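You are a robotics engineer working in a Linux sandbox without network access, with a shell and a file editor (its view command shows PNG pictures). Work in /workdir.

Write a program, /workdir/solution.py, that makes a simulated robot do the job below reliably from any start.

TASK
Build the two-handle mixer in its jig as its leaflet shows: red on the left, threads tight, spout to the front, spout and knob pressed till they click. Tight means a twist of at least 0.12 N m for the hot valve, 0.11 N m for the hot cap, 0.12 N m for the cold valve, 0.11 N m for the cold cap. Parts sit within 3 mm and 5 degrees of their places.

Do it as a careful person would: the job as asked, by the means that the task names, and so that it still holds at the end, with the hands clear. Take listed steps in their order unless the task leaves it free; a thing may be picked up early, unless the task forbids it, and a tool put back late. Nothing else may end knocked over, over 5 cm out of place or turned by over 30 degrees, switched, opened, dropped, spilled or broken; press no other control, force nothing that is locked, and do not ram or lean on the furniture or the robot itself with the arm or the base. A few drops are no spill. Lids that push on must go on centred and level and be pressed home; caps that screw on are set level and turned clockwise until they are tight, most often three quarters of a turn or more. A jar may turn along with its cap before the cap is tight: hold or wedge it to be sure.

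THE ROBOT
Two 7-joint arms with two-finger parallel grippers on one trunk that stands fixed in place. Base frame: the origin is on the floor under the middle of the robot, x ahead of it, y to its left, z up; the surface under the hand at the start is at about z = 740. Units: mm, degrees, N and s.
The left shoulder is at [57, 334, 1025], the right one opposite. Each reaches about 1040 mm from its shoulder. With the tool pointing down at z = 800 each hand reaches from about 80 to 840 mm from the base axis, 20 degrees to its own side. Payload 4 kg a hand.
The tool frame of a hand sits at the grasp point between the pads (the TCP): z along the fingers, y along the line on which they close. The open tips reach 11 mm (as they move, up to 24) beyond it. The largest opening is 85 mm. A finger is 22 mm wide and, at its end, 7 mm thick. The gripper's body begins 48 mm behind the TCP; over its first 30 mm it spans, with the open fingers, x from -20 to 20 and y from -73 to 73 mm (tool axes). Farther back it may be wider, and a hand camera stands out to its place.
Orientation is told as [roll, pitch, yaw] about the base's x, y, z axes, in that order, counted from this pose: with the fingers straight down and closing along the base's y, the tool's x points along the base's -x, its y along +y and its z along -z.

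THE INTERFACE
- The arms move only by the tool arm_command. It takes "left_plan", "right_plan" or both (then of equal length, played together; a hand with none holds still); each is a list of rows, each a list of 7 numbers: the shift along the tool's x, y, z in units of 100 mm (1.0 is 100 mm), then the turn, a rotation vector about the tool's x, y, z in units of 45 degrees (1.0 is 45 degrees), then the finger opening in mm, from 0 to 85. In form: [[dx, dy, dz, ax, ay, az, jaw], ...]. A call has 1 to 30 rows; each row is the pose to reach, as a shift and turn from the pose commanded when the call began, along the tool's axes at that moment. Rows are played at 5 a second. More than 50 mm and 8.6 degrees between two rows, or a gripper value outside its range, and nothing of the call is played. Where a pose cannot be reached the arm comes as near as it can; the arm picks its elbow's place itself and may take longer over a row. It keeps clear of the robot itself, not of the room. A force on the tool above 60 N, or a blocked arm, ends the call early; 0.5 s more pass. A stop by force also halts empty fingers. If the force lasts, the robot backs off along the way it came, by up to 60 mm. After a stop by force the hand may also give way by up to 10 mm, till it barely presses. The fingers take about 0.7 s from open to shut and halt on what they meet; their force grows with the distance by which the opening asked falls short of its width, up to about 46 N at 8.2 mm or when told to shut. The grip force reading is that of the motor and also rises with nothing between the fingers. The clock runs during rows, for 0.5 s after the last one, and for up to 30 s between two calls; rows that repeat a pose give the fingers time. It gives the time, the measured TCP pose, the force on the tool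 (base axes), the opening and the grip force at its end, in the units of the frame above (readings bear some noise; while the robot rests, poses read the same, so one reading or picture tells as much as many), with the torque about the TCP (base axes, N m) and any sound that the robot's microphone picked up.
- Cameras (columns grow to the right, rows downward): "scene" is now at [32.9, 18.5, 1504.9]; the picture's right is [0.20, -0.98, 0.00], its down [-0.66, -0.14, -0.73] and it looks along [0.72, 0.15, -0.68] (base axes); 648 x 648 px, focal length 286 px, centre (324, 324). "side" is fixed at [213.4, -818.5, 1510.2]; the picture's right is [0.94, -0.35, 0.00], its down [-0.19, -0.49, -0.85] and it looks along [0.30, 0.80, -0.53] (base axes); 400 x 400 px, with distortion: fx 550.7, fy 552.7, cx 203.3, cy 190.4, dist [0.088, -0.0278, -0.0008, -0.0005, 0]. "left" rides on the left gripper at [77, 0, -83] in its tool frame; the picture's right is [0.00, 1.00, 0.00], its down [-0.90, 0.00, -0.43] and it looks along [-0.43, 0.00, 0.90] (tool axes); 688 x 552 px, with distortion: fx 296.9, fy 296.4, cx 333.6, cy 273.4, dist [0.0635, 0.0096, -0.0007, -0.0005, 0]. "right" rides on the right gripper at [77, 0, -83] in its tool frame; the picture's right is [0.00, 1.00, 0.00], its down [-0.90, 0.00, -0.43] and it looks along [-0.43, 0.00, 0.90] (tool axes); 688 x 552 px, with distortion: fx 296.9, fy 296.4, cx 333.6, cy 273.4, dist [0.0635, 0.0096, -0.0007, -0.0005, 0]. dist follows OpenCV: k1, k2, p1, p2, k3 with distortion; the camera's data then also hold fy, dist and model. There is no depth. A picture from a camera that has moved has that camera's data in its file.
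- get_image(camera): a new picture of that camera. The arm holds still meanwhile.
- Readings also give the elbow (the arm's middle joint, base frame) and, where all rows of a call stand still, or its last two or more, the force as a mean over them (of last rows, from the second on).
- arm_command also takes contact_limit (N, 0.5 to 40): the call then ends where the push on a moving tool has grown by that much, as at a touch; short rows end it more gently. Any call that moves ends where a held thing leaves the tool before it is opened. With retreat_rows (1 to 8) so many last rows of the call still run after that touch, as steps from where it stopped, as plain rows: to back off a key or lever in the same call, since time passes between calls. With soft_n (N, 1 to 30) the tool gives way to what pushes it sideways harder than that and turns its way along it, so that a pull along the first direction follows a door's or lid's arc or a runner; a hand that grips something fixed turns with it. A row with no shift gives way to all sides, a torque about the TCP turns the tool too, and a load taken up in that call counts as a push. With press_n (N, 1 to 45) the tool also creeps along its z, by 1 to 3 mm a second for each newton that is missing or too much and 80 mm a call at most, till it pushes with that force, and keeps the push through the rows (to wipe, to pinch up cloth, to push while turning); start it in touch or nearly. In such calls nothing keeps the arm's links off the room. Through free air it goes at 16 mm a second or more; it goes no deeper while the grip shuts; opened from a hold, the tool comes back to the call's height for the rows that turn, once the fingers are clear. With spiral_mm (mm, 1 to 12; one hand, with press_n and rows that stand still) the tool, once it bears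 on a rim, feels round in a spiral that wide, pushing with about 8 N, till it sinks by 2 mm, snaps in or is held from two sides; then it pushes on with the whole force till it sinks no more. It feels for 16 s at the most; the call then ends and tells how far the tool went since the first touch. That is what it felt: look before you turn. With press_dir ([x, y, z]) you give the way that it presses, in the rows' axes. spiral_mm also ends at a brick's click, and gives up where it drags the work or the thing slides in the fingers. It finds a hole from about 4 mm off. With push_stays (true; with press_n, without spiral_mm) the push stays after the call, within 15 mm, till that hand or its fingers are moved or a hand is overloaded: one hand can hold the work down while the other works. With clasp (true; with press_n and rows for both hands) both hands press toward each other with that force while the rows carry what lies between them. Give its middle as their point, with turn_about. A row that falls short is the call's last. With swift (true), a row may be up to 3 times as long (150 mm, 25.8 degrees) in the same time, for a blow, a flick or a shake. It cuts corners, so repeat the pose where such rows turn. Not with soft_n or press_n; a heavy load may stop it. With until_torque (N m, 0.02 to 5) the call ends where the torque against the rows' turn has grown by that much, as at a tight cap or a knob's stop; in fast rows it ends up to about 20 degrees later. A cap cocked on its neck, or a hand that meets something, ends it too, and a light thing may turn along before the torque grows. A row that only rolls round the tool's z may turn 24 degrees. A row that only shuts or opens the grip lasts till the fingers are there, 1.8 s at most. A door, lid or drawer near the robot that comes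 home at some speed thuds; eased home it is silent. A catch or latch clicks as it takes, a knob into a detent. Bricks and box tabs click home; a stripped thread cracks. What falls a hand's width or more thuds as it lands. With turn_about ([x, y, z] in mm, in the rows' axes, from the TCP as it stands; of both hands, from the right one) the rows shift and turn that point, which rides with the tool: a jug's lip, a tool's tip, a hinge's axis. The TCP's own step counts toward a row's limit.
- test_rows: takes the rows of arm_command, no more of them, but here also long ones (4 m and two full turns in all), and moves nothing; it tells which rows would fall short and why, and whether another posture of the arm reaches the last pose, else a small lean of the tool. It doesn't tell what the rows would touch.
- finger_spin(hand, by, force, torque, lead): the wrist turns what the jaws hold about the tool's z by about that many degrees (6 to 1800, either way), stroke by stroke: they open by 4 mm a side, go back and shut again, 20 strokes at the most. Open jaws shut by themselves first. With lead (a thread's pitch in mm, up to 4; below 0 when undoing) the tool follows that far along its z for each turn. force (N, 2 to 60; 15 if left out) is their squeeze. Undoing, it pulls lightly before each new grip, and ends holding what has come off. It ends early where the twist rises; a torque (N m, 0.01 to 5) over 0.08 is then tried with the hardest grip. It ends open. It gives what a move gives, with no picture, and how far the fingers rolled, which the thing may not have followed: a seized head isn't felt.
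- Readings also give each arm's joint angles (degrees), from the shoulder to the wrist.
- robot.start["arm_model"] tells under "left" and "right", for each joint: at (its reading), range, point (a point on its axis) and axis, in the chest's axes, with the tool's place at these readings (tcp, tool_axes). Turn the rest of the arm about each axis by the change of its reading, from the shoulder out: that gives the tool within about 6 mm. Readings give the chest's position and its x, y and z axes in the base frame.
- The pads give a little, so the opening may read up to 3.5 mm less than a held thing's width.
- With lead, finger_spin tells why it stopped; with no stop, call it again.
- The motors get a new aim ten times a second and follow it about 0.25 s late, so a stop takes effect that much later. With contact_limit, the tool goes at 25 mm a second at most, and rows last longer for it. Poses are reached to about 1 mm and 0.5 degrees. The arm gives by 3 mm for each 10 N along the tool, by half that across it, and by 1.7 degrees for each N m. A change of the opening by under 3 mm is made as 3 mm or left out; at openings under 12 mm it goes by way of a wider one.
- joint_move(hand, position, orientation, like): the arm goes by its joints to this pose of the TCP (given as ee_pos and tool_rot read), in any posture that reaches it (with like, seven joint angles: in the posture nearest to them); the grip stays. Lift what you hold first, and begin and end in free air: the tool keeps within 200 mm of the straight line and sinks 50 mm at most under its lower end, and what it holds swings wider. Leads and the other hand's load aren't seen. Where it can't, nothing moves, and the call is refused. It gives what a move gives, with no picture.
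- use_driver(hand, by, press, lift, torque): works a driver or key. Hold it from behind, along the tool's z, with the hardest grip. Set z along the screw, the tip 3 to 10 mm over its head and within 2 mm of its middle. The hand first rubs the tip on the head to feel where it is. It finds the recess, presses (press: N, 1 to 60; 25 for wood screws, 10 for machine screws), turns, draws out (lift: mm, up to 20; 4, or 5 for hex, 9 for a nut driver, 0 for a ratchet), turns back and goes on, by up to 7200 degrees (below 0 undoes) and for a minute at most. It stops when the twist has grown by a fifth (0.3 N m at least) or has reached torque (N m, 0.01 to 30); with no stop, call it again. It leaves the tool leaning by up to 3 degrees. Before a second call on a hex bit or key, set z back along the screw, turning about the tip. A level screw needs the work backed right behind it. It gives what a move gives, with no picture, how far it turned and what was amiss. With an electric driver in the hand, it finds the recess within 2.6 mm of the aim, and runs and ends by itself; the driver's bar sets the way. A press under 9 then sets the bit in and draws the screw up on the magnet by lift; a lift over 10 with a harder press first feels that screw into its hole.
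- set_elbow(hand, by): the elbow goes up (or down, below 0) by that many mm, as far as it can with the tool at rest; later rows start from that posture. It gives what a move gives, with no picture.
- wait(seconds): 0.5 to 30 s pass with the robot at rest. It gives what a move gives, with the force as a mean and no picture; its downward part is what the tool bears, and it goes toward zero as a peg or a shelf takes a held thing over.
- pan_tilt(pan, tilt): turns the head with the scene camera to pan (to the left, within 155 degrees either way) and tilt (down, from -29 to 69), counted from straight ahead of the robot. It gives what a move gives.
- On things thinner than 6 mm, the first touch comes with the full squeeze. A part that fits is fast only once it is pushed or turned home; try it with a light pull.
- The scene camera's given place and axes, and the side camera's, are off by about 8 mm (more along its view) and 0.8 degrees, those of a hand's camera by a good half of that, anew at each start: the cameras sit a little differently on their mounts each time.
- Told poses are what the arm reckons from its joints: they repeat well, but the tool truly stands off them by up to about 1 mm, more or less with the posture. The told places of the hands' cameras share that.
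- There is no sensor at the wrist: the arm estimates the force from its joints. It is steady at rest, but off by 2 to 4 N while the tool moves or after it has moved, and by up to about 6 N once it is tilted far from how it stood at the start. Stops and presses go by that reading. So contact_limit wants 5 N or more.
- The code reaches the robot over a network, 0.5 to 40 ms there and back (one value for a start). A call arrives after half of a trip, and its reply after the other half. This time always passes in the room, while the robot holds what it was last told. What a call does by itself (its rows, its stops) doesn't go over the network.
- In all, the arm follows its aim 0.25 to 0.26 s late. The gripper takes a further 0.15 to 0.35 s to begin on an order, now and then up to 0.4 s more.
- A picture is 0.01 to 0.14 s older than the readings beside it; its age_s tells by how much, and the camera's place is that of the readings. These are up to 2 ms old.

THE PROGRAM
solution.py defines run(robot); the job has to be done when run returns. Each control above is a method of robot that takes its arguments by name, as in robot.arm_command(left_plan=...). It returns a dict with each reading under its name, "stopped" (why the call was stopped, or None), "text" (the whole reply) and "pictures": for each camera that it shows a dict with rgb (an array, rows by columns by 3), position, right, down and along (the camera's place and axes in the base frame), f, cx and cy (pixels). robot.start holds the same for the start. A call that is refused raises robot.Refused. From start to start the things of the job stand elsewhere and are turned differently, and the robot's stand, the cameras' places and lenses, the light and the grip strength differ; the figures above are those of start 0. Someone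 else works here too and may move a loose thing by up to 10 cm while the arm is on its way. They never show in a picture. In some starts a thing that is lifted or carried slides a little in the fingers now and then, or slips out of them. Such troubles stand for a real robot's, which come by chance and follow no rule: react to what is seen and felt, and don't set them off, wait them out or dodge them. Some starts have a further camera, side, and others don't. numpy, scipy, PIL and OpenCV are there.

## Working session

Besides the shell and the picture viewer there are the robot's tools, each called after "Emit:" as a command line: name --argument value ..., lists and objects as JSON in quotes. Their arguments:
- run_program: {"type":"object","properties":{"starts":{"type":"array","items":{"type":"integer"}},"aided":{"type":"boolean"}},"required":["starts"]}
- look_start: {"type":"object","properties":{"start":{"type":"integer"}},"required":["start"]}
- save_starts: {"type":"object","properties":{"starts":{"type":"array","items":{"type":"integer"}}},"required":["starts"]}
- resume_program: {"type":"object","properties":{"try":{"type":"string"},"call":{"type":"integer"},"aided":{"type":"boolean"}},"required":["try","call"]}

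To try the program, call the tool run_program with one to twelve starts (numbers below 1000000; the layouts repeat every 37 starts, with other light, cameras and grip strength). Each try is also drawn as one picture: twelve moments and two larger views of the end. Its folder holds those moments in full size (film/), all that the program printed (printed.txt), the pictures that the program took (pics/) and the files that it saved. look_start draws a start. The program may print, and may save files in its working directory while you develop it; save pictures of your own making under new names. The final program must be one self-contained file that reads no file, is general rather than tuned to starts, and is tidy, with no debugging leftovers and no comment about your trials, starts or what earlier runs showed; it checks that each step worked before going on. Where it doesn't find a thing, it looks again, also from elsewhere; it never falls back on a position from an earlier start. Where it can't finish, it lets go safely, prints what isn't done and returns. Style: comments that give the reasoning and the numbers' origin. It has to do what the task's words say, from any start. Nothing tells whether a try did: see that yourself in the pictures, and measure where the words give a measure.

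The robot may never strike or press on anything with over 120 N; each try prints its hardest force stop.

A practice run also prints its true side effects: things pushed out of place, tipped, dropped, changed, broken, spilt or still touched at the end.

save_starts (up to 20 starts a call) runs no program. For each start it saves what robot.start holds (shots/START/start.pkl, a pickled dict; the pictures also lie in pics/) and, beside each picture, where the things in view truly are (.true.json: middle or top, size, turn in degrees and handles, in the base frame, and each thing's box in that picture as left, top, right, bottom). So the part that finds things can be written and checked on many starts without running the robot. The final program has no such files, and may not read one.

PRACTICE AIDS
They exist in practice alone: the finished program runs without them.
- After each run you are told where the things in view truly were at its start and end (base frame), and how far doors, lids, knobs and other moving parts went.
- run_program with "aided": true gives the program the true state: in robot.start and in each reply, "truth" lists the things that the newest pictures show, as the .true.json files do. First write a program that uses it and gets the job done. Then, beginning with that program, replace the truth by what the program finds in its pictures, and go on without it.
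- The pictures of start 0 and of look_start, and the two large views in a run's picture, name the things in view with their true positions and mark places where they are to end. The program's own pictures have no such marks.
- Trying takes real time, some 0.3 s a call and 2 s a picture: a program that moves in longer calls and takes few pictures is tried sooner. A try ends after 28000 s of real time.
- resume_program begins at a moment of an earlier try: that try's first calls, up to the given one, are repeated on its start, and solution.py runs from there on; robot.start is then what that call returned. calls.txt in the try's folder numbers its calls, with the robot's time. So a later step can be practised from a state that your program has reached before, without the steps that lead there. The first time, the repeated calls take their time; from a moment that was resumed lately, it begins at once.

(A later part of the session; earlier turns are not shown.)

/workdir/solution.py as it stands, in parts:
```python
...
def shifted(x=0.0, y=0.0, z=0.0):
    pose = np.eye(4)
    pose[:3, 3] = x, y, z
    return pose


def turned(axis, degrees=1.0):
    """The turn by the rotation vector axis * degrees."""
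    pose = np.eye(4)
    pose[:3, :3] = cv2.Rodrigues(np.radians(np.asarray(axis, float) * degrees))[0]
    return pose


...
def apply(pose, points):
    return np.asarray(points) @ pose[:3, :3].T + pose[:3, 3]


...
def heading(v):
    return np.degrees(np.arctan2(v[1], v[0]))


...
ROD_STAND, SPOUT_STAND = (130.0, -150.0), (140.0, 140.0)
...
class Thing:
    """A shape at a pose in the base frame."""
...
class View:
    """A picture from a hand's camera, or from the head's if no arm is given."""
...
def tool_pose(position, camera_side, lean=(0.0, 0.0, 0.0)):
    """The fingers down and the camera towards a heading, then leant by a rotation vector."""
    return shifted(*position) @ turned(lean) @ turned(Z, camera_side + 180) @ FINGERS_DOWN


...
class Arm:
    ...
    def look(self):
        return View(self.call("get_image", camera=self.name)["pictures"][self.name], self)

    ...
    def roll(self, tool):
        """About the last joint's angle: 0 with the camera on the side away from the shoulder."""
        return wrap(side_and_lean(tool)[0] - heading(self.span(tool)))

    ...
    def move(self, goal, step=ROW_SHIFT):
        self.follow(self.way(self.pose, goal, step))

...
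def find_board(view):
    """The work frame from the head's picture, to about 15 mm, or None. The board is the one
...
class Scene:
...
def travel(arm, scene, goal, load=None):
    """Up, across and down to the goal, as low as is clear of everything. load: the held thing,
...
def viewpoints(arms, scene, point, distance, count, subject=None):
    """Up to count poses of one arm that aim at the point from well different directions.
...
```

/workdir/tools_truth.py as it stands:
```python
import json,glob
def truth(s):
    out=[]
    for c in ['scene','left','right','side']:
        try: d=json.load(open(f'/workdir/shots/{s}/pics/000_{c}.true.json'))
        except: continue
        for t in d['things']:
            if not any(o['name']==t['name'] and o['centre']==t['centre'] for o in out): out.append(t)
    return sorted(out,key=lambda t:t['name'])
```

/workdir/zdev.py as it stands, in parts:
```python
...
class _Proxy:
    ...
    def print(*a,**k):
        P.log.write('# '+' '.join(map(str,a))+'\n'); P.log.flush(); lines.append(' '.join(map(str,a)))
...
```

View /workdir/v/a.png

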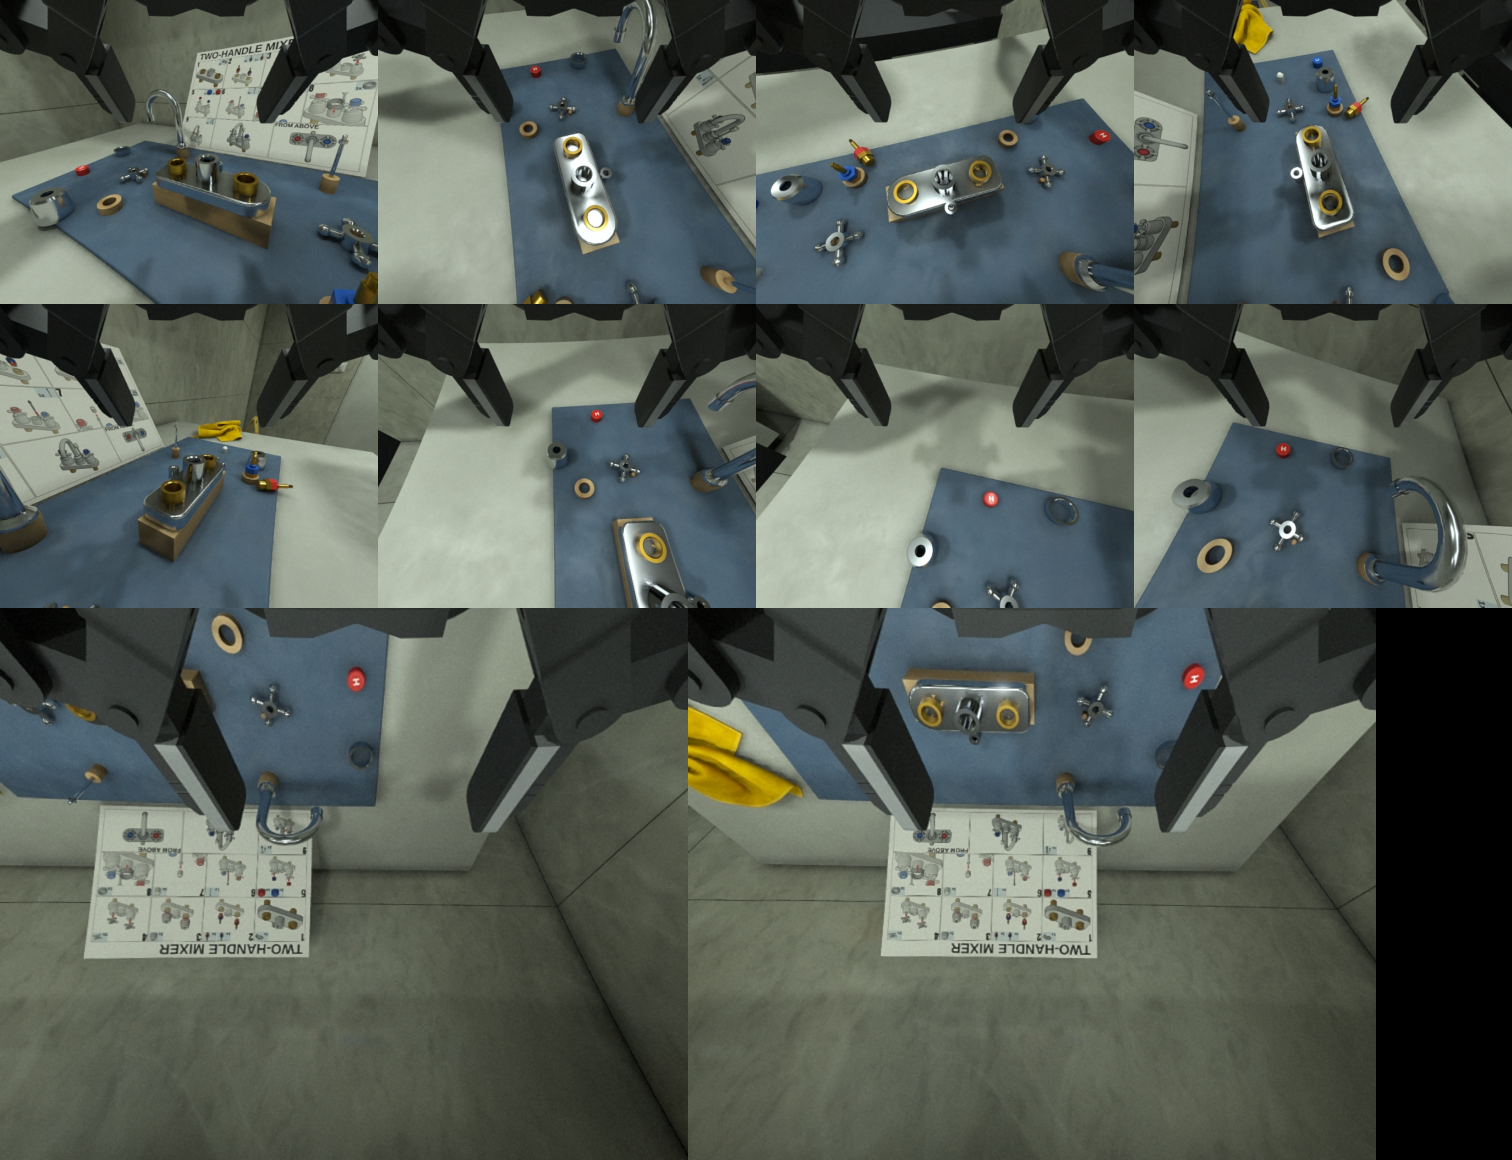

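```bash
cd /workdir; cat > ex2.py <<'E'


def run(robot):
    readings=dict(robot.start); arms=[Arm(robot,readings,n) for n in ('left','right')]
    scene=Scene(find_board(View(readings['pictures']['scene']))); print(scene.work[:3,3],heading(scene.work[:3,0]))
    def park(arm): travel(arm,scene,tool_pose((400,arm.side*400,1040),0))
    scene.loose=[Thing('spout',scene.work@shifted(*SPOUT_STAND,0)@turned(Z,a)) for a in range(0,360,45)]
    for arm in arms: park(arm)
    for arm in arms:
        hub=apply(scene.work,(0,0,70))
        stops=viewpoints([arm],scene,hub,130,5); stops.sort(key=lambda s:arm.roll(s[1]))
        for p in [(-90,250),(90,250)]+[(-110,0)]*(arm.side>0):
            stops+=viewpoints([arm],scene,apply(scene.work,(p[0],p[1]*arm.side,0)),200,2)
        for _,tool in stops:
            travel(arm,scene,tool); arm.look()
        # close looks for measuring the shapes
        seen={}
        for n,k,r in robot.tape:
            for t in r.get('truth') or []: seen[t['name'],round(t['centre'][1]/30)]=t
        for (name,_),t in seen.items():
            c=np.array(t['centre'])
            if arm.side>0 and name in('spout ring','hot cap','swan spout','cross handle','bell shroud','hot valve') and c[1]>hub[1]-200*(name=='hot valve') or arm.side<0 and name in ('rod knob','waste rod'):
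                me=Thing('knob',shifted(*c)); scene.loose.append(me)
                for _,tool in viewpoints([arm],scene,c,{'swan spout':150,'waste rod':100}.get(name,65),2,me):
                    print('close',name,c); travel(arm,scene,tool); arm.look()
                scene.loose.remove(me)
        park(arm)
    if abs(hub[1]-150)<25 and abs(hub[0]-700)<25:
        arm=arms[0]
        for y,z in ((400,1150),(400,1300),(200,1300)):
            arm.move(tool_pose((560,y,z),0,(0,-89,0))); arm.look()
    print('done')
E
cat src/[a-d]_*.py ex2.py zdev.py > solution.py; python - <<'E'
from tools_truth import *
for s in range(37):
    T=truth(s); b=[t for t in T if t['name']=='cold valve']
    print(s,[(t['name'].split()[-1][:4],t['tilt']) for t in T if t['tilt']>4 and not(t['name']=='hot valve' and t['tilt']==90)],end='; ')
E
```

```text
0 []; 1 [('ring', 28)]; 2 []; Traceback (most recent call last):
  File "<stdin>", line 4, in <module>
KeyError: 'tilt'
```

```bash
cd /workdir; python - <<'E'
from tools_truth import *
for s in range(37):
    T=truth(s); b=[t for t in T if t['name']=='cold valve']
    print(s,[int(b[0]['centre'][0]+105),int(b[0]['centre'][1]+140)] if b else '',*[f"{t['name'].split()[-1][:4]}{t['tilt']}" for t in T if t.get('tilt',0)>4 and not(t['name']=='hot valve' and t['tilt']==90) and 'leaf' not in t['name']],end='; ')
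E
```

```text
0 [690, 150]; 1 [690, 0] ring28; 2 [640, 150]; 3 [690, 50] shro24; 4 [690, 0] shro14 knob90; 5 [740, 50] cap37 knob90; 6 [640, -50] cap40; 7 [740, 150] knob90; 8 [640, 0] knob90; 9 [690, 0] cap33 knob90; 10 [690, 100] knob90; 11 [640, 50] shro18 cap89 knob90; 12 [640, 150] knob90; 13 [740, 50] shro22 cap38; 14 [740, 0] knob90; 15 [740, 50] shro16; 16 [640, 0]; 17 [740, 50] shro17 knob90; 18 [690, -50] knob90; 19 [640, 50] knob90; 20 [740, 0]; 21 [690, 50] cap36 knob90; 22 [690, 50]; 23 [640, 100] shro15 ring15; 24 [740, -50]; 25 [740, 100] shro20 knob90 ring20; 26 [640, 0] shro15 valv85; 27 [640, -50] cap36; 28 [690, 100] knob90 ring24; 29 [740, 0]; 30 [640, 100]; 31 [640, 50] cap34 knob90; 32 [740, 0] valv84 knob90; 33 [690, 50] knob90; 34 [690, 50]; 35 [640, 100] shro14; 36 [690, 50] shro21; 
```

Emit:
run_program --starts '[1,3,5,6,7,11,13,25,26,32]' --aided true

```text
start 1: the program ran to its end; ended at 212 s after 80 calls; force stops 0; side effects: none; picture: runs/018_start1/film.png
truly, at the start (base frame, mm): bell shroud middle [554.0, 229.0, 769.0], turned 16.0 degrees; cross handle middle [675.0, 160.0, 760.0], turned -90.0 degrees; bell shroud middle [585.0, -215.0, 769.0], turned -90.0 degrees; cross handle middle [675.0, -160.0, 760.0], turned -90.0 degrees; spout ring middle [714.0, 344.0, 757.0], turned 137.0 degrees; waste rod middle [780.0, -150.0, 797.0], turned -90.0 degrees; hot valve middle [539.0, -130.0, 761.0], turned -122.0 degrees; hot cap middle [611.0, 386.0, 747.0], turned -16.0 degrees; cold valve middle [585.0, -140.0, 784.0], turned -90.0 degrees; cold cap middle [585.0, -290.0, 757.0], turned -90.0 degrees; swan spout middle [790.0, 187.0, 834.0], turned -179.0 degrees; rod knob middle [680.0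, -260.0, 760.0], turned -90.0 degrees; tap body middle [657.0, 0.0, 793.0], turned -90.0 degrees; tap board middle [690.0, 0.0, 763.0], turned -90.0 degrees
truly, at the end (base frame, mm): bell shroud middle [554.0, 229.0, 769.0], turned 16.0 degrees; cross handle middle [675.0, 160.0, 760.0], turned -90.0 degrees; bell shroud middle [585.0, -215.0, 769.0], turned -90.0 degrees; cross handle middle [675.0, -160.0, 760.0], turned -90.0 degrees; spout ring middle [714.0, 344.0, 757.0], turned 137.0 degrees; waste rod middle [780.0, -150.0, 797.0], turned -90.0 degrees; hot valve middle [539.0, -130.0, 761.0], turned -122.0 degrees; hot cap middle [611.0, 386.0, 747.0], turned -16.0 degrees; cold valve middle [585.0, -140.0, 784.0], turned -91.0 degrees; cold cap middle [585.0, -290.0, 757.0], turned -90.0 degrees; swan spout middle [790.0, 187.0, 834.0], turned -179.0 degrees; rod knob middle [680.0, -260.0, 760.0], turned -90.0 degrees
done | cpu 5s

start 3: the program ran to its end; ended at 199 s after 76 calls; force stops 0; side effects: none; picture: runs/018_start3/film.png
truly, at the start (base frame, mm): bell shroud middle [519.0, 283.0, 766.0], turned 97.0 degrees; cross handle middle [663.0, 174.0, 760.0], turned 1.0 degrees; bell shroud middle [585.0, -165.0, 769.0], turned -90.0 degrees; cross handle middle [691.0, -77.0, 760.0], turned -175.0 degrees; spout ring middle [754.0, 341.0, 758.0], turned -1.0 degrees; waste rod middle [780.0, -100.0, 797.0], turned -90.0 degrees; hot valve middle [544.0, 65.0, 761.0], turned -43.0 degrees; hot cap middle [615.0, 370.0, 757.0], turned 77.0 degrees; cold valve middle [585.0, -90.0, 784.0], turned -90.0 degrees; cold cap middle [585.0, -240.0, 757.0], turned -90.0 degrees; swan spout middle [790.0, 237.0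, 834.0], turned -179.0 degrees; rod knob middle [680.0, -210.0, 760.0], turned -90.0 degrees; tap body middle [657.0, 50.0, 793.0], turned -90.0 degrees; tap board middle [690.0, 50.0, 763.0], turned -90.0 degrees; microfibre cloth middle [759.0, -432.0, 760.0], its own corners [[732.0, -333.0, 743.0], [739.0, -472.0, 742.0], [727.0, -526.0, 767.0], [850.0, -321.0, 742.0]], 31% lying open
truly, at the end (base frame, mm): bell shroud middle [519.0, 283.0, 766.0], turned 97.0 degrees; cross handle middle [663.0, 174.0, 760.0], turned 1.0 degrees; bell shroud middle [585.0, -165.0, 769.0], turned -90.0 degrees; cross handle middle [691.0, -77.0, 760.0], turned -175.0 degrees; spout ring middle [754.0, 341.0, 758.0], turned -1.0 degrees; waste rod middle [780.0, -100.0, 797.0], turned -90.0 degrees; hot valve middle [544.0, 65.0, 761.0], turned -43.0 degrees; hot cap middle [615.0, 370.0, 757.0], turned 77.0 degrees; cold valve middle [585.0, -90.0, 784.0], turned -90.0 degrees; cold cap middle [585.0, -240.0, 757.0], turned -90.0 degrees; swan spout middle [790.0, 237.0, 834.0], turned -179.0 degrees; rod knob middle [680.0, -210.0, 760.0], turned -90.0 degrees
done | cpu 5s

start 5: the program ran to its end; ended at 211 s after 80 calls; force stops 0; side effects: none; picture: runs/018_start5/film.png
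truly, at the start (base frame, mm): bell shroud middle [601.0, 293.0, 769.0], turned 123.0 degrees; cross handle middle [725.0, 210.0, 760.0], turned -90.0 degrees; bell shroud middle [635.0, -165.0, 769.0], turned -90.0 degrees; cross handle middle [725.0, -110.0, 760.0], turned -90.0 degrees; spout ring middle [733.0, 389.0, 758.0], turned -96.0 degrees; waste rod middle [830.0, -100.0, 797.0], turned -90.0 degrees; hot valve middle [582.0, 17.0, 761.0], turned -163.0 degrees; hot cap middle [571.0, 355.0, 753.0], turned -160.0 degrees; cold valve middle [635.0, -90.0, 784.0], turned -90.0 degrees; cold cap middle [635.0, -240.0, 757.0], turned -90.0 degrees; swan spout middle [840.0, 237.0, 834.0], turned -179.0 degrees; rod knob middle [747.0, -186.0, 757.0], turned 47.0 degrees; tap body middle [707.0, 50.0, 793.0], turned -90.0 degrees
truly, at the end (base frame, mm): bell shroud middle [601.0, 293.0, 769.0], turned 123.0 degrees; cross handle middle [725.0, 210.0, 760.0], turned -90.0 degrees; bell shroud middle [635.0, -165.0, 769.0], turned -90.0 degrees; cross handle middle [725.0, -110.0, 760.0], turned -90.0 degrees; spout ring middle [733.0, 389.0, 758.0], turned -96.0 degrees; waste rod middle [830.0, -100.0, 797.0], turned -90.0 degrees; hot valve middle [582.0, 17.0, 761.0], turned -163.0 degrees; hot cap middle [571.0, 355.0, 753.0], turned -160.0 degrees; cold valve middle [635.0, -90.0, 784.0], turned -90.0 degrees; cold cap middle [635.0, -240.0, 757.0], turned -90.0 degrees; swan spout middle [840.0, 237.0, 834.0], turned -179.0 degrees; rod knob middle [747.0, -186.0, 757.0], turned 47.0 degrees
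done | cpu 5s

start 6: the program ran to its end; ended at 214 s after 81 calls; force stops 0; side effects: none; picture: runs/018_start6/film.png
truly, at the start (base frame, mm): bell shroud middle [503.0, 180.0, 769.0], turned -13.0 degrees; cross handle middle [615.0, 135.0, 760.0], turned -1.0 degrees; bell shroud middle [535.0, -265.0, 769.0], turned -90.0 degrees; cross handle middle [608.0, -250.0, 760.0], turned -12.0 degrees; spout ring middle [664.0, 239.0, 758.0], turned -120.0 degrees; waste rod middle [730.0, -200.0, 797.0], turned -90.0 degrees; hot valve middle [522.0, -84.0, 761.0], turned 86.0 degrees; hot cap middle [576.0, 299.0, 753.0], turned 118.0 degrees; cold valve middle [535.0, -190.0, 784.0], turned -90.0 degrees; cold cap middle [535.0, -340.0, 757.0], turned -90.0 degrees; swan spout middle [740.0, 137.0, 834.0], turned -179.0 degrees; rod knob middle [630.0, -310.0, 760.0], turned -90.0 degrees; tap body middle [607.0, -50.0, 793.0], turned -90.0 degrees; microfibre cloth middle [709.0, -532.0, 760.0], its own corners [[682.0, -433.0, 743.0], [689.0, -572.0, 742.0], [677.0, -626.0, 767.0], [801.0, -421.0, 742.0]], 31% lying open; tap board middle [640.0, -50.0, 763.0], turned -90.0 degrees
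truly, at the end (base frame, mm): bell shroud middle [503.0, 180.0, 769.0], turned -13.0 degrees; cross handle middle [615.0, 135.0, 760.0], turned -1.0 degrees; bell shroud middle [535.0, -265.0, 769.0], turned -90.0 degrees; cross handle middle [608.0, -250.0, 760.0], turned -12.0 degrees; spout ring middle [664.0, 239.0, 758.0], turned -120.0 degrees; waste rod middle [730.0, -200.0, 797.0], turned -90.0 degrees; hot valve middle [522.0, -84.0, 761.0], turned 86.0 degrees; hot cap middle [576.0, 299.0, 753.0], turned 118.0 degrees; cold valve middle [535.0, -190.0, 784.0], turned -90.0 degrees; cold cap middle [535.0, -340.0, 757.0], turned -90.0 degrees; swan spout middle [740.0, 137.0, 834.0], turned -179.0 degrees; rod knob middle [630.0, -310.0, 760.0], turned -90.0 degrees; microfibre cloth middle [709.0, -532.0, 760.0], its own corners [[682.0, -433.0, 743.0], [689.0, -572.0, 742.0], [677.0, -626.0, 767.0], [801.0, -421.0, 742.0]], 31% lying open
done | cpu 5s

start 7: the program ran to its end; ended at 218 s after 85 calls; force stops 0; side effects: none; picture: runs/018_start7/film.png
truly, at the start (base frame, mm): bell shroud middle [622.0, 383.0, 769.0], turned -84.0 degrees; cross handle middle [710.0, 281.0, 760.0], turned 17.0 degrees; bell shroud middle [635.0, -65.0, 769.0], turned -90.0 degrees; cross handle middle [740.0, -53.0, 760.0], turned -74.0 degrees; spout ring middle [706.0, 435.0, 758.0], turned -90.0 degrees; waste rod middle [830.0, 0.0, 797.0], turned -90.0 degrees; hot valve middle [635.0, 290.0, 784.0], turned -90.0 degrees; hot cap middle [564.0, 379.0, 747.0], turned 123.0 degrees; cold valve middle [635.0, 10.0, 784.0], turned -90.0 degrees; cold cap middle [635.0, -140.0, 757.0], turned -90.0 degrees; swan spout middle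 [840.0, 336.0, 834.0], turned -180.0 degrees; rod knob middle [733.0, -123.0, 757.0], turned -75.0 degrees; tap body middle [707.0, 150.0, 793.0], turned -90.0 degrees
truly, at the end (base frame, mm): bell shroud middle [622.0, 383.0, 769.0], turned -84.0 degrees; cross handle middle [710.0, 281.0, 760.0], turned 17.0 degrees; bell shroud middle [635.0, -65.0, 769.0], turned -90.0 degrees; cross handle middle [740.0, -53.0, 760.0], turned -74.0 degrees; spout ring middle [706.0, 435.0, 758.0], turned -90.0 degrees; waste rod middle [830.0, 0.0, 797.0], turned -90.0 degrees; hot valve middle [635.0, 290.0, 784.0], turned -90.0 degrees; hot cap middle [564.0, 379.0, 747.0], turned 123.0 degrees; cold valve middle [635.0, 10.0, 784.0], turned -90.0 degrees; cold cap middle [635.0, -140.0, 757.0], turned -90.0 degrees; swan spout middle [840.0, 336.0, 834.0], turned -180.0 degrees; rod knob middle [733.0, -123.0, 757.0], turned -75.0 degrees
done | cpu 5s

start 11: the program ran to its end; ended at 211 s after 80 calls; force stops 0; side effects: none; picture: runs/018_start11/film.png
truly, at the start (base frame, mm): bell shroud middle [464.0, 342.0, 765.0], turned 76.0 degrees; cross handle middle [625.0, 210.0, 760.0], turned -90.0 degrees; bell shroud middle [535.0, -165.0, 769.0], turned -90.0 degrees; cross handle middle [646.0, -115.0, 760.0], turned 47.0 degrees; spout ring middle [630.0, 356.0, 758.0], turned -111.0 degrees; waste rod middle [730.0, -100.0, 797.0], turned -90.0 degrees; hot valve middle [529.0, 52.0, 761.0], turned 130.0 degrees; hot cap middle [464.0, 247.0, 752.0], turned -92.0 degrees; cold valve middle [535.0, -90.0, 784.0], turned -90.0 degrees; cold cap middle [535.0, -240.0, 757.0], turned -90.0 degrees; swan spout middle [740.0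, 236.0, 834.0], turned -180.0 degrees; rod knob middle [640.0, -198.0, 757.0], turned 91.0 degrees; tap body middle [607.0, 50.0, 793.0], turned -90.0 degrees; tap board middle [640.0, 50.0, 763.0], turned -90.0 degrees; microfibre cloth middle [709.0, -433.0, 760.0], its own corners [[682.0, -333.0, 743.0], [689.0, -473.0, 742.0], [677.0, -526.0, 767.0], [800.0, -321.0, 742.0]], 31% lying open
truly, at the end (base frame, mm): bell shroud middle [464.0, 342.0, 765.0], turned 76.0 degrees; cross handle middle [625.0, 210.0, 760.0], turned -90.0 degrees; bell shroud middle [535.0, -165.0, 769.0], turned -90.0 degrees; cross handle middle [646.0, -115.0, 760.0], turned 47.0 degrees; spout ring middle [630.0, 356.0, 758.0], turned -111.0 degrees; waste rod middle [730.0, -100.0, 797.0], turned -90.0 degrees; hot valve middle [529.0, 52.0, 761.0], turned 130.0 degrees; hot cap middle [464.0, 247.0, 752.0], turned -92.0 degrees; cold valve middle [535.0, -90.0, 784.0], turned -90.0 degrees; cold cap middle [535.0, -240.0, 757.0], turned -90.0 degrees; swan spout middle [740.0, 236.0, 834.0], turned -180.0 degrees; rod knob middle [640.0, -198.0, 757.0], turned 91.0 degrees; microfibre cloth middle [709.0, -433.0, 760.0], its own corners [[682.0, -333.0, 743.0], [689.0, -473.0, 742.0], [677.0, -526.0, 767.0], [800.0, -321.0, 742.0]], 31% lying open
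done | cpu 5s

start 13: the program ran to its end; ended at 211 s after 82 calls; force stops 0; side effects: none; picture: runs/018_start13/film.png
truly, at the start (base frame, mm): bell shroud middle [568.0, 243.0, 766.0], turned -82.0 degrees; cross handle middle [709.0, 214.0, 760.0], turned 33.0 degrees; bell shroud middle [635.0, -165.0, 769.0], turned -90.0 degrees; cross handle middle [725.0, -110.0, 760.0], turned -90.0 degrees; spout ring middle [780.0, 367.0, 758.0], turned -101.0 degrees; waste rod middle [830.0, -100.0, 797.0], turned -90.0 degrees; hot valve middle [540.0, -32.0, 751.0], turned -52.0 degrees; hot cap middle [669.0, 398.0, 753.0], turned -68.0 degrees; cold valve middle [635.0, -90.0, 784.0], turned -90.0 degrees; cold cap middle [635.0, -240.0, 757.0], turned -90.0 degrees; swan spout middle [840.0, 236.0, 834.0], turned -180.0 degrees; rod knob middle [730.0, -210.0, 760.0], turned -90.0 degrees; tap body middle [707.0, 50.0, 793.0], turned -90.0 degrees
truly, at the end (base frame, mm): bell shroud middle [568.0, 243.0, 766.0], turned -82.0 degrees; cross handle middle [709.0, 214.0, 760.0], turned 33.0 degrees; bell shroud middle [635.0, -165.0, 769.0], turned -90.0 degrees; cross handle middle [725.0, -110.0, 760.0], turned -90.0 degrees; spout ring middle [780.0, 367.0, 758.0], turned -101.0 degrees; waste rod middle [830.0, -100.0, 797.0], turned -90.0 degrees; hot valve middle [540.0, -32.0, 751.0], turned -52.0 degrees; hot cap middle [669.0, 398.0, 753.0], turned -68.0 degrees; cold valve middle [635.0, -90.0, 784.0], turned -90.0 degrees; cold cap middle [635.0, -240.0, 757.0], turned -90.0 degrees; swan spout middle [840.0, 236.0, 834.0], turned -180.0 degrees; rod knob middle [730.0, -210.0, 760.0], turned -90.0 degrees
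done | cpu 5s

start 25: the program ran to its end; ended at 217 s after 81 calls; force stops 0; side effects: none; picture: runs/018_start25/film.png
truly, at the start (base frame, mm): bell shroud middle [565.0, 339.0, 765.0], turned 82.0 degrees; cross handle middle [755.0, 290.0, 760.0], turned 141.0 degrees; bell shroud middle [635.0, -115.0, 769.0], turned -90.0 degrees; cross handle middle [731.0, -92.0, 760.0], turned -127.0 degrees; spout ring middle [731.0, 450.0, 755.0], turned 91.0 degrees; waste rod middle [830.0, -50.0, 797.0], turned -90.0 degrees; hot valve middle [594.0, 222.0, 761.0], turned 99.0 degrees; hot cap middle [567.0, 461.0, 747.0], turned -2.0 degrees; cold valve middle [635.0, -40.0, 784.0], turned -90.0 degrees; cold cap middle [635.0, -190.0, 757.0], turned -90.0 degrees; swan spout middle [840.0, 286.0, 834.0], turned -180.0 degrees; rod knob middle [745.0, -175.0, 757.0], turned 139.0 degrees; tap body middle [707.0, 100.0, 793.0], turned -90.0 degrees; tap board middle [740.0, 100.0, 763.0], turned -90.0 degrees
truly, at the end (base frame, mm): bell shroud middle [565.0, 339.0, 765.0], turned 82.0 degrees; cross handle middle [755.0, 290.0, 760.0], turned 141.0 degrees; bell shroud middle [635.0, -115.0, 769.0], turned -90.0 degrees; cross handle middle [731.0, -92.0, 760.0], turned -127.0 degrees; spout ring middle [731.0, 450.0, 755.0], turned 91.0 degrees; waste rod middle [830.0, -50.0, 797.0], turned -90.0 degrees; hot valve middle [594.0, 222.0, 761.0], turned 99.0 degrees; hot cap middle [567.0, 461.0, 747.0], turned -2.0 degrees; cold valve middle [635.0, -40.0, 784.0], turned -90.0 degrees; cold cap middle [635.0, -190.0, 757.0], turned -90.0 degrees; swan spout middle [840.0, 286.0, 834.0], turned -180.0 degrees; rod knob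 middle [745.0, -175.0, 757.0], turned 139.0 degrees
done | cpu 5s

start 26: the program ran to its end; ended at 218 s after 79 calls; force stops 0; side effects: none; picture: runs/018_start26/film.png
truly, at the start (base frame, mm): bell shroud middle [458.0, 318.0, 764.0], turned -107.0 degrees; cross handle middle [615.0, 204.0, 760.0], turned 39.0 degrees; bell shroud middle [535.0, -215.0, 769.0], turned -90.0 degrees; cross handle middle [650.0, -183.0, 760.0], turned -122.0 degrees; spout ring middle [698.0, 312.0, 758.0], turned 94.0 degrees; waste rod middle [730.0, -150.0, 797.0], turned -90.0 degrees; hot valve middle [472.0, 101.0, 753.0], turned 138.0 degrees; hot cap middle [467.0, 236.0, 747.0], turned 23.0 degrees; cold valve middle [535.0, -140.0, 784.0], turned -90.0 degrees; cold cap middle [535.0, -290.0, 757.0], turned -90.0 degrees; swan spout middle [740.0, 187.0, 834.0], turned -179.0 degrees; rod knob middle [630.0, -260.0, 760.0], turned -90.0 degrees; tap body middle [607.0, 0.0, 793.0], turned -90.0 degrees; tap board middle [640.0, 0.0, 763.0], turned -90.0 degrees
truly, at the end (base frame, mm): bell shroud middle [458.0, 318.0, 764.0], turned -107.0 degrees; cross handle middle [615.0, 204.0, 760.0], turned 39.0 degrees; bell shroud middle [535.0, -215.0, 769.0], turned -90.0 degrees; cross handle middle [650.0, -183.0, 760.0], turned -122.0 degrees; spout ring middle [698.0, 312.0, 758.0], turned 94.0 degrees; waste rod middle [730.0, -150.0, 797.0], turned -90.0 degrees; hot valve middle [472.0, 101.0, 753.0], turned 138.0 degrees; hot cap middle [467.0, 236.0, 747.0], turned 23.0 degrees; cold valve middle [535.0, -140.0, 784.0], turned -90.0 degrees; cold cap middle [535.0, -290.0, 757.0], turned -90.0 degrees; swan spout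 middle [740.0, 187.0, 834.0], turned -179.0 degrees; rod knob middle [630.0, -260.0, 760.0], turned -90.0 degrees; microfibre cloth middle [709.0, -482.0, 760.0], its own corners [[682.0, -383.0, 743.0], [689.0, -522.0, 742.0], [677.0, -576.0, 767.0], [800.0, -371.0, 742.0]], 31% lying open
done | cpu 5s

start 32: the program ran to its end; ended at 54 s after 17 calls; force stops 0; side effects: tap body is still touched; picture: runs/018_start32/film.png
truly, at the start (base frame, mm): bell shroud middle [626.0, 258.0, 769.0], turned -11.0 degrees; cross handle middle [725.0, 160.0, 760.0], turned -90.0 degrees; bell shroud middle [635.0, -215.0, 769.0], turned -90.0 degrees; cross handle middle [734.0, -196.0, 760.0], turned 73.0 degrees; spout ring middle [714.0, 365.0, 748.0], turned 163.0 degrees; waste rod middle [830.0, -150.0, 797.0], turned -90.0 degrees; hot valve middle [573.0, 165.0, 753.0], turned -165.0 degrees; hot cap middle [558.0, 246.0, 747.0], turned -119.0 degrees; cold valve middle [635.0, -140.0, 784.0], turned -90.0 degrees; cold cap middle [635.0, -290.0, 757.0], turned -90.0 degrees; swan spout middle [840.0, 186.0, 834.0], turned -180.0 degrees; rod knob middle [743.0, -279.0, 757.0], turned -61.0 degrees; tap body middle [707.0, 0.0, 793.0], turned -90.0 degrees; tap board middle [740.0, 0.0, 763.0], turned -90.0 degrees
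truly, at the end (base frame, mm): bell shroud middle [560.0, 177.0, 769.0], turned -7.0 degrees; cross handle middle [665.0, 85.0, 760.0], turned -86.0 degrees; bell shroud middle [601.0, -295.0, 769.0], turned -86.0 degrees; cross handle middle [699.0, -269.0, 760.0], turned 77.0 degrees; spout ring middle [714.0, 365.0, 748.0], turned 163.0 degrees; waste rod middle [790.0, -217.0, 797.0], turned -87.0 degrees; hot valve middle [498.0, 117.0, 751.0], turned -68.0 degrees; hot cap middle [496.0, 224.0, 747.0], turned 150.0 degrees; cold valve middle [596.0, -220.0, 784.0], turned -85.0 degrees; cold cap middle [606.0, -370.0, 757.0], turned -86.0 degrees; swan spout middle [777.0, 119.0, 834.0], turned -176.0 degrees; rod knob middle [742.0, -362.0, 757.0], turned 159.0 degrees; tap body middle [657.0, -76.0, 793.0], turned -86.0 degrees; tap board middle [691.0, -74.0, 763.0], turned -86.0 degrees; mixer leaflet middle [1016.0, 25.0, 873.0], turned -90.0 degrees; microfibre cloth middle [811.0, -496.0, 760.0], its own corners [[781.0, -410.0, 743.0], [790.0, -524.0, 742.0], [778.0, -587.0, 758.0], [890.0, -415.0, 742.0]], 29% lying open
                     ~~~~~~^^^^^^^^^^^^^^^^
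  File "solution.py", line 794, in travel
    arm.follow([arm.drawn_in(pose) for a, b in zip(corners, corners[1:])
    ~~~~~~~~~~^^^^^^^^^^^^^^^^^^^^^^^^^^^^^^^^^^^^^^^^^^^^^^^^^^^^^^^^^^
                for pose in arm.way(a, b, step)])
                ^^^^^^^^^^^^^^^^^^^^^^^^^^^^^^^^^
  File "solution.py", line 671, in follow
    raise Trouble(f"the {self.name} arm stopped: {stopped}")
<run_path>.Trouble: the left arm stopped: stopped in row 21 (left hand): the arm was blocked (hand on something outside); the commanded pose is now the measured one
 | cpu 1s
```

```bash
cd /workdir; grep -v get_image runs/018_start32/log.txt | cut -c1-260 | head -16; grep -h "arm_c" runs/018_start*/log.txt | grep -v "\] $" | cut -c1-330 | head
```

```text
# [  420.4 -1281.9   750. ] -29.999999999999996
1 t5.8 L arm_c25  [399.0,400.4,1040.5] [-0.1,0.0,-179.8] F[-0.2,-0.7,0.7] T0.32 g85.2 q[-11,6,1,101,0,73,12] e[104,344,1443] 
2 t11.8 R arm_c27  [400.2,-399.7,1039.3] [0.1,0.0,180.0] F[-0.5,-2.4,3.3] T0.17 g85.2 q[-16,7,-5,101,1,72,11] e[104,-348,1443] 
# close bell shroud [626. 258. 769.]
3 t16.4 L arm_c20  [626.0,257.2,832.9] [0.4,0.0,82.0] F[-1.0,-0.4,2.7] T0.23 g85.2 q[-2,48,-17,75,14,59,80] e[373,344,1305] 
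# close bell shroud [626. 258. 769.]
5 t22.0 L arm_c25  [625.7,258.4,834.1] [0.5,-0.2,-97.5] F[0.2,0.2,1.1] T0.24 g85.2 q[22,48,29,78,-25,60,-72] e[355,215,1302] 
# close cross handle [725. 160. 760.]
7 t27.9 L arm_c26  [724.3,159.6,824.2] [0.3,-0.2,75.2] F[-0.3,-0.2,0.6] T0.15 g85.2 q[11,66,-13,38,12,78,86] e[437,263,1200] 
# close cross handle [725. 160. 760.]
9 t33.5 L arm_c25  [725.4,159.5,825.2] [0.0,-0.2,-104.9] F[-0.5,0.1,0.9] T0.19 g85.2 q[19,65,17,39,-16,78,-83] e[422,211,1202] 
# close bell shroud [ 635. -215.  769.]
11 t39.4 L arm_c26  [614.6,-195.7,827.5] [-18.3,17.4,88.2] F[-0.7,0.7,1.1] T0.23 g85.2 q[38,58,-14,60,18,39,35] e[347,117,1247] 
# close bell shroud [ 635. -215.  769.]
13 t43.8 L arm_c19  [615.3,-195.7,828.2] [25.0,0.0,-133.6] F[-0.2,-0.2,1.1] T0.18 g85.2 q[50,58,16,60,-21,39,-77] e[293,60,1248] 
# close cross handle [ 734. -196.  760.]
17 t53.5 L arm_c21  [726.5,-153.9,835.2] [39.0,2.3,-130.8] F[0.5,-1.6,2.1] T0.28 g85.2 q[40,59,12,63,-29,21,-63] e[339,99,1239] ['stops so far: 1','stopped in row 21 (left hand): the arm was blocked (hand on something outside); the commanded pose is now the measured one']
```

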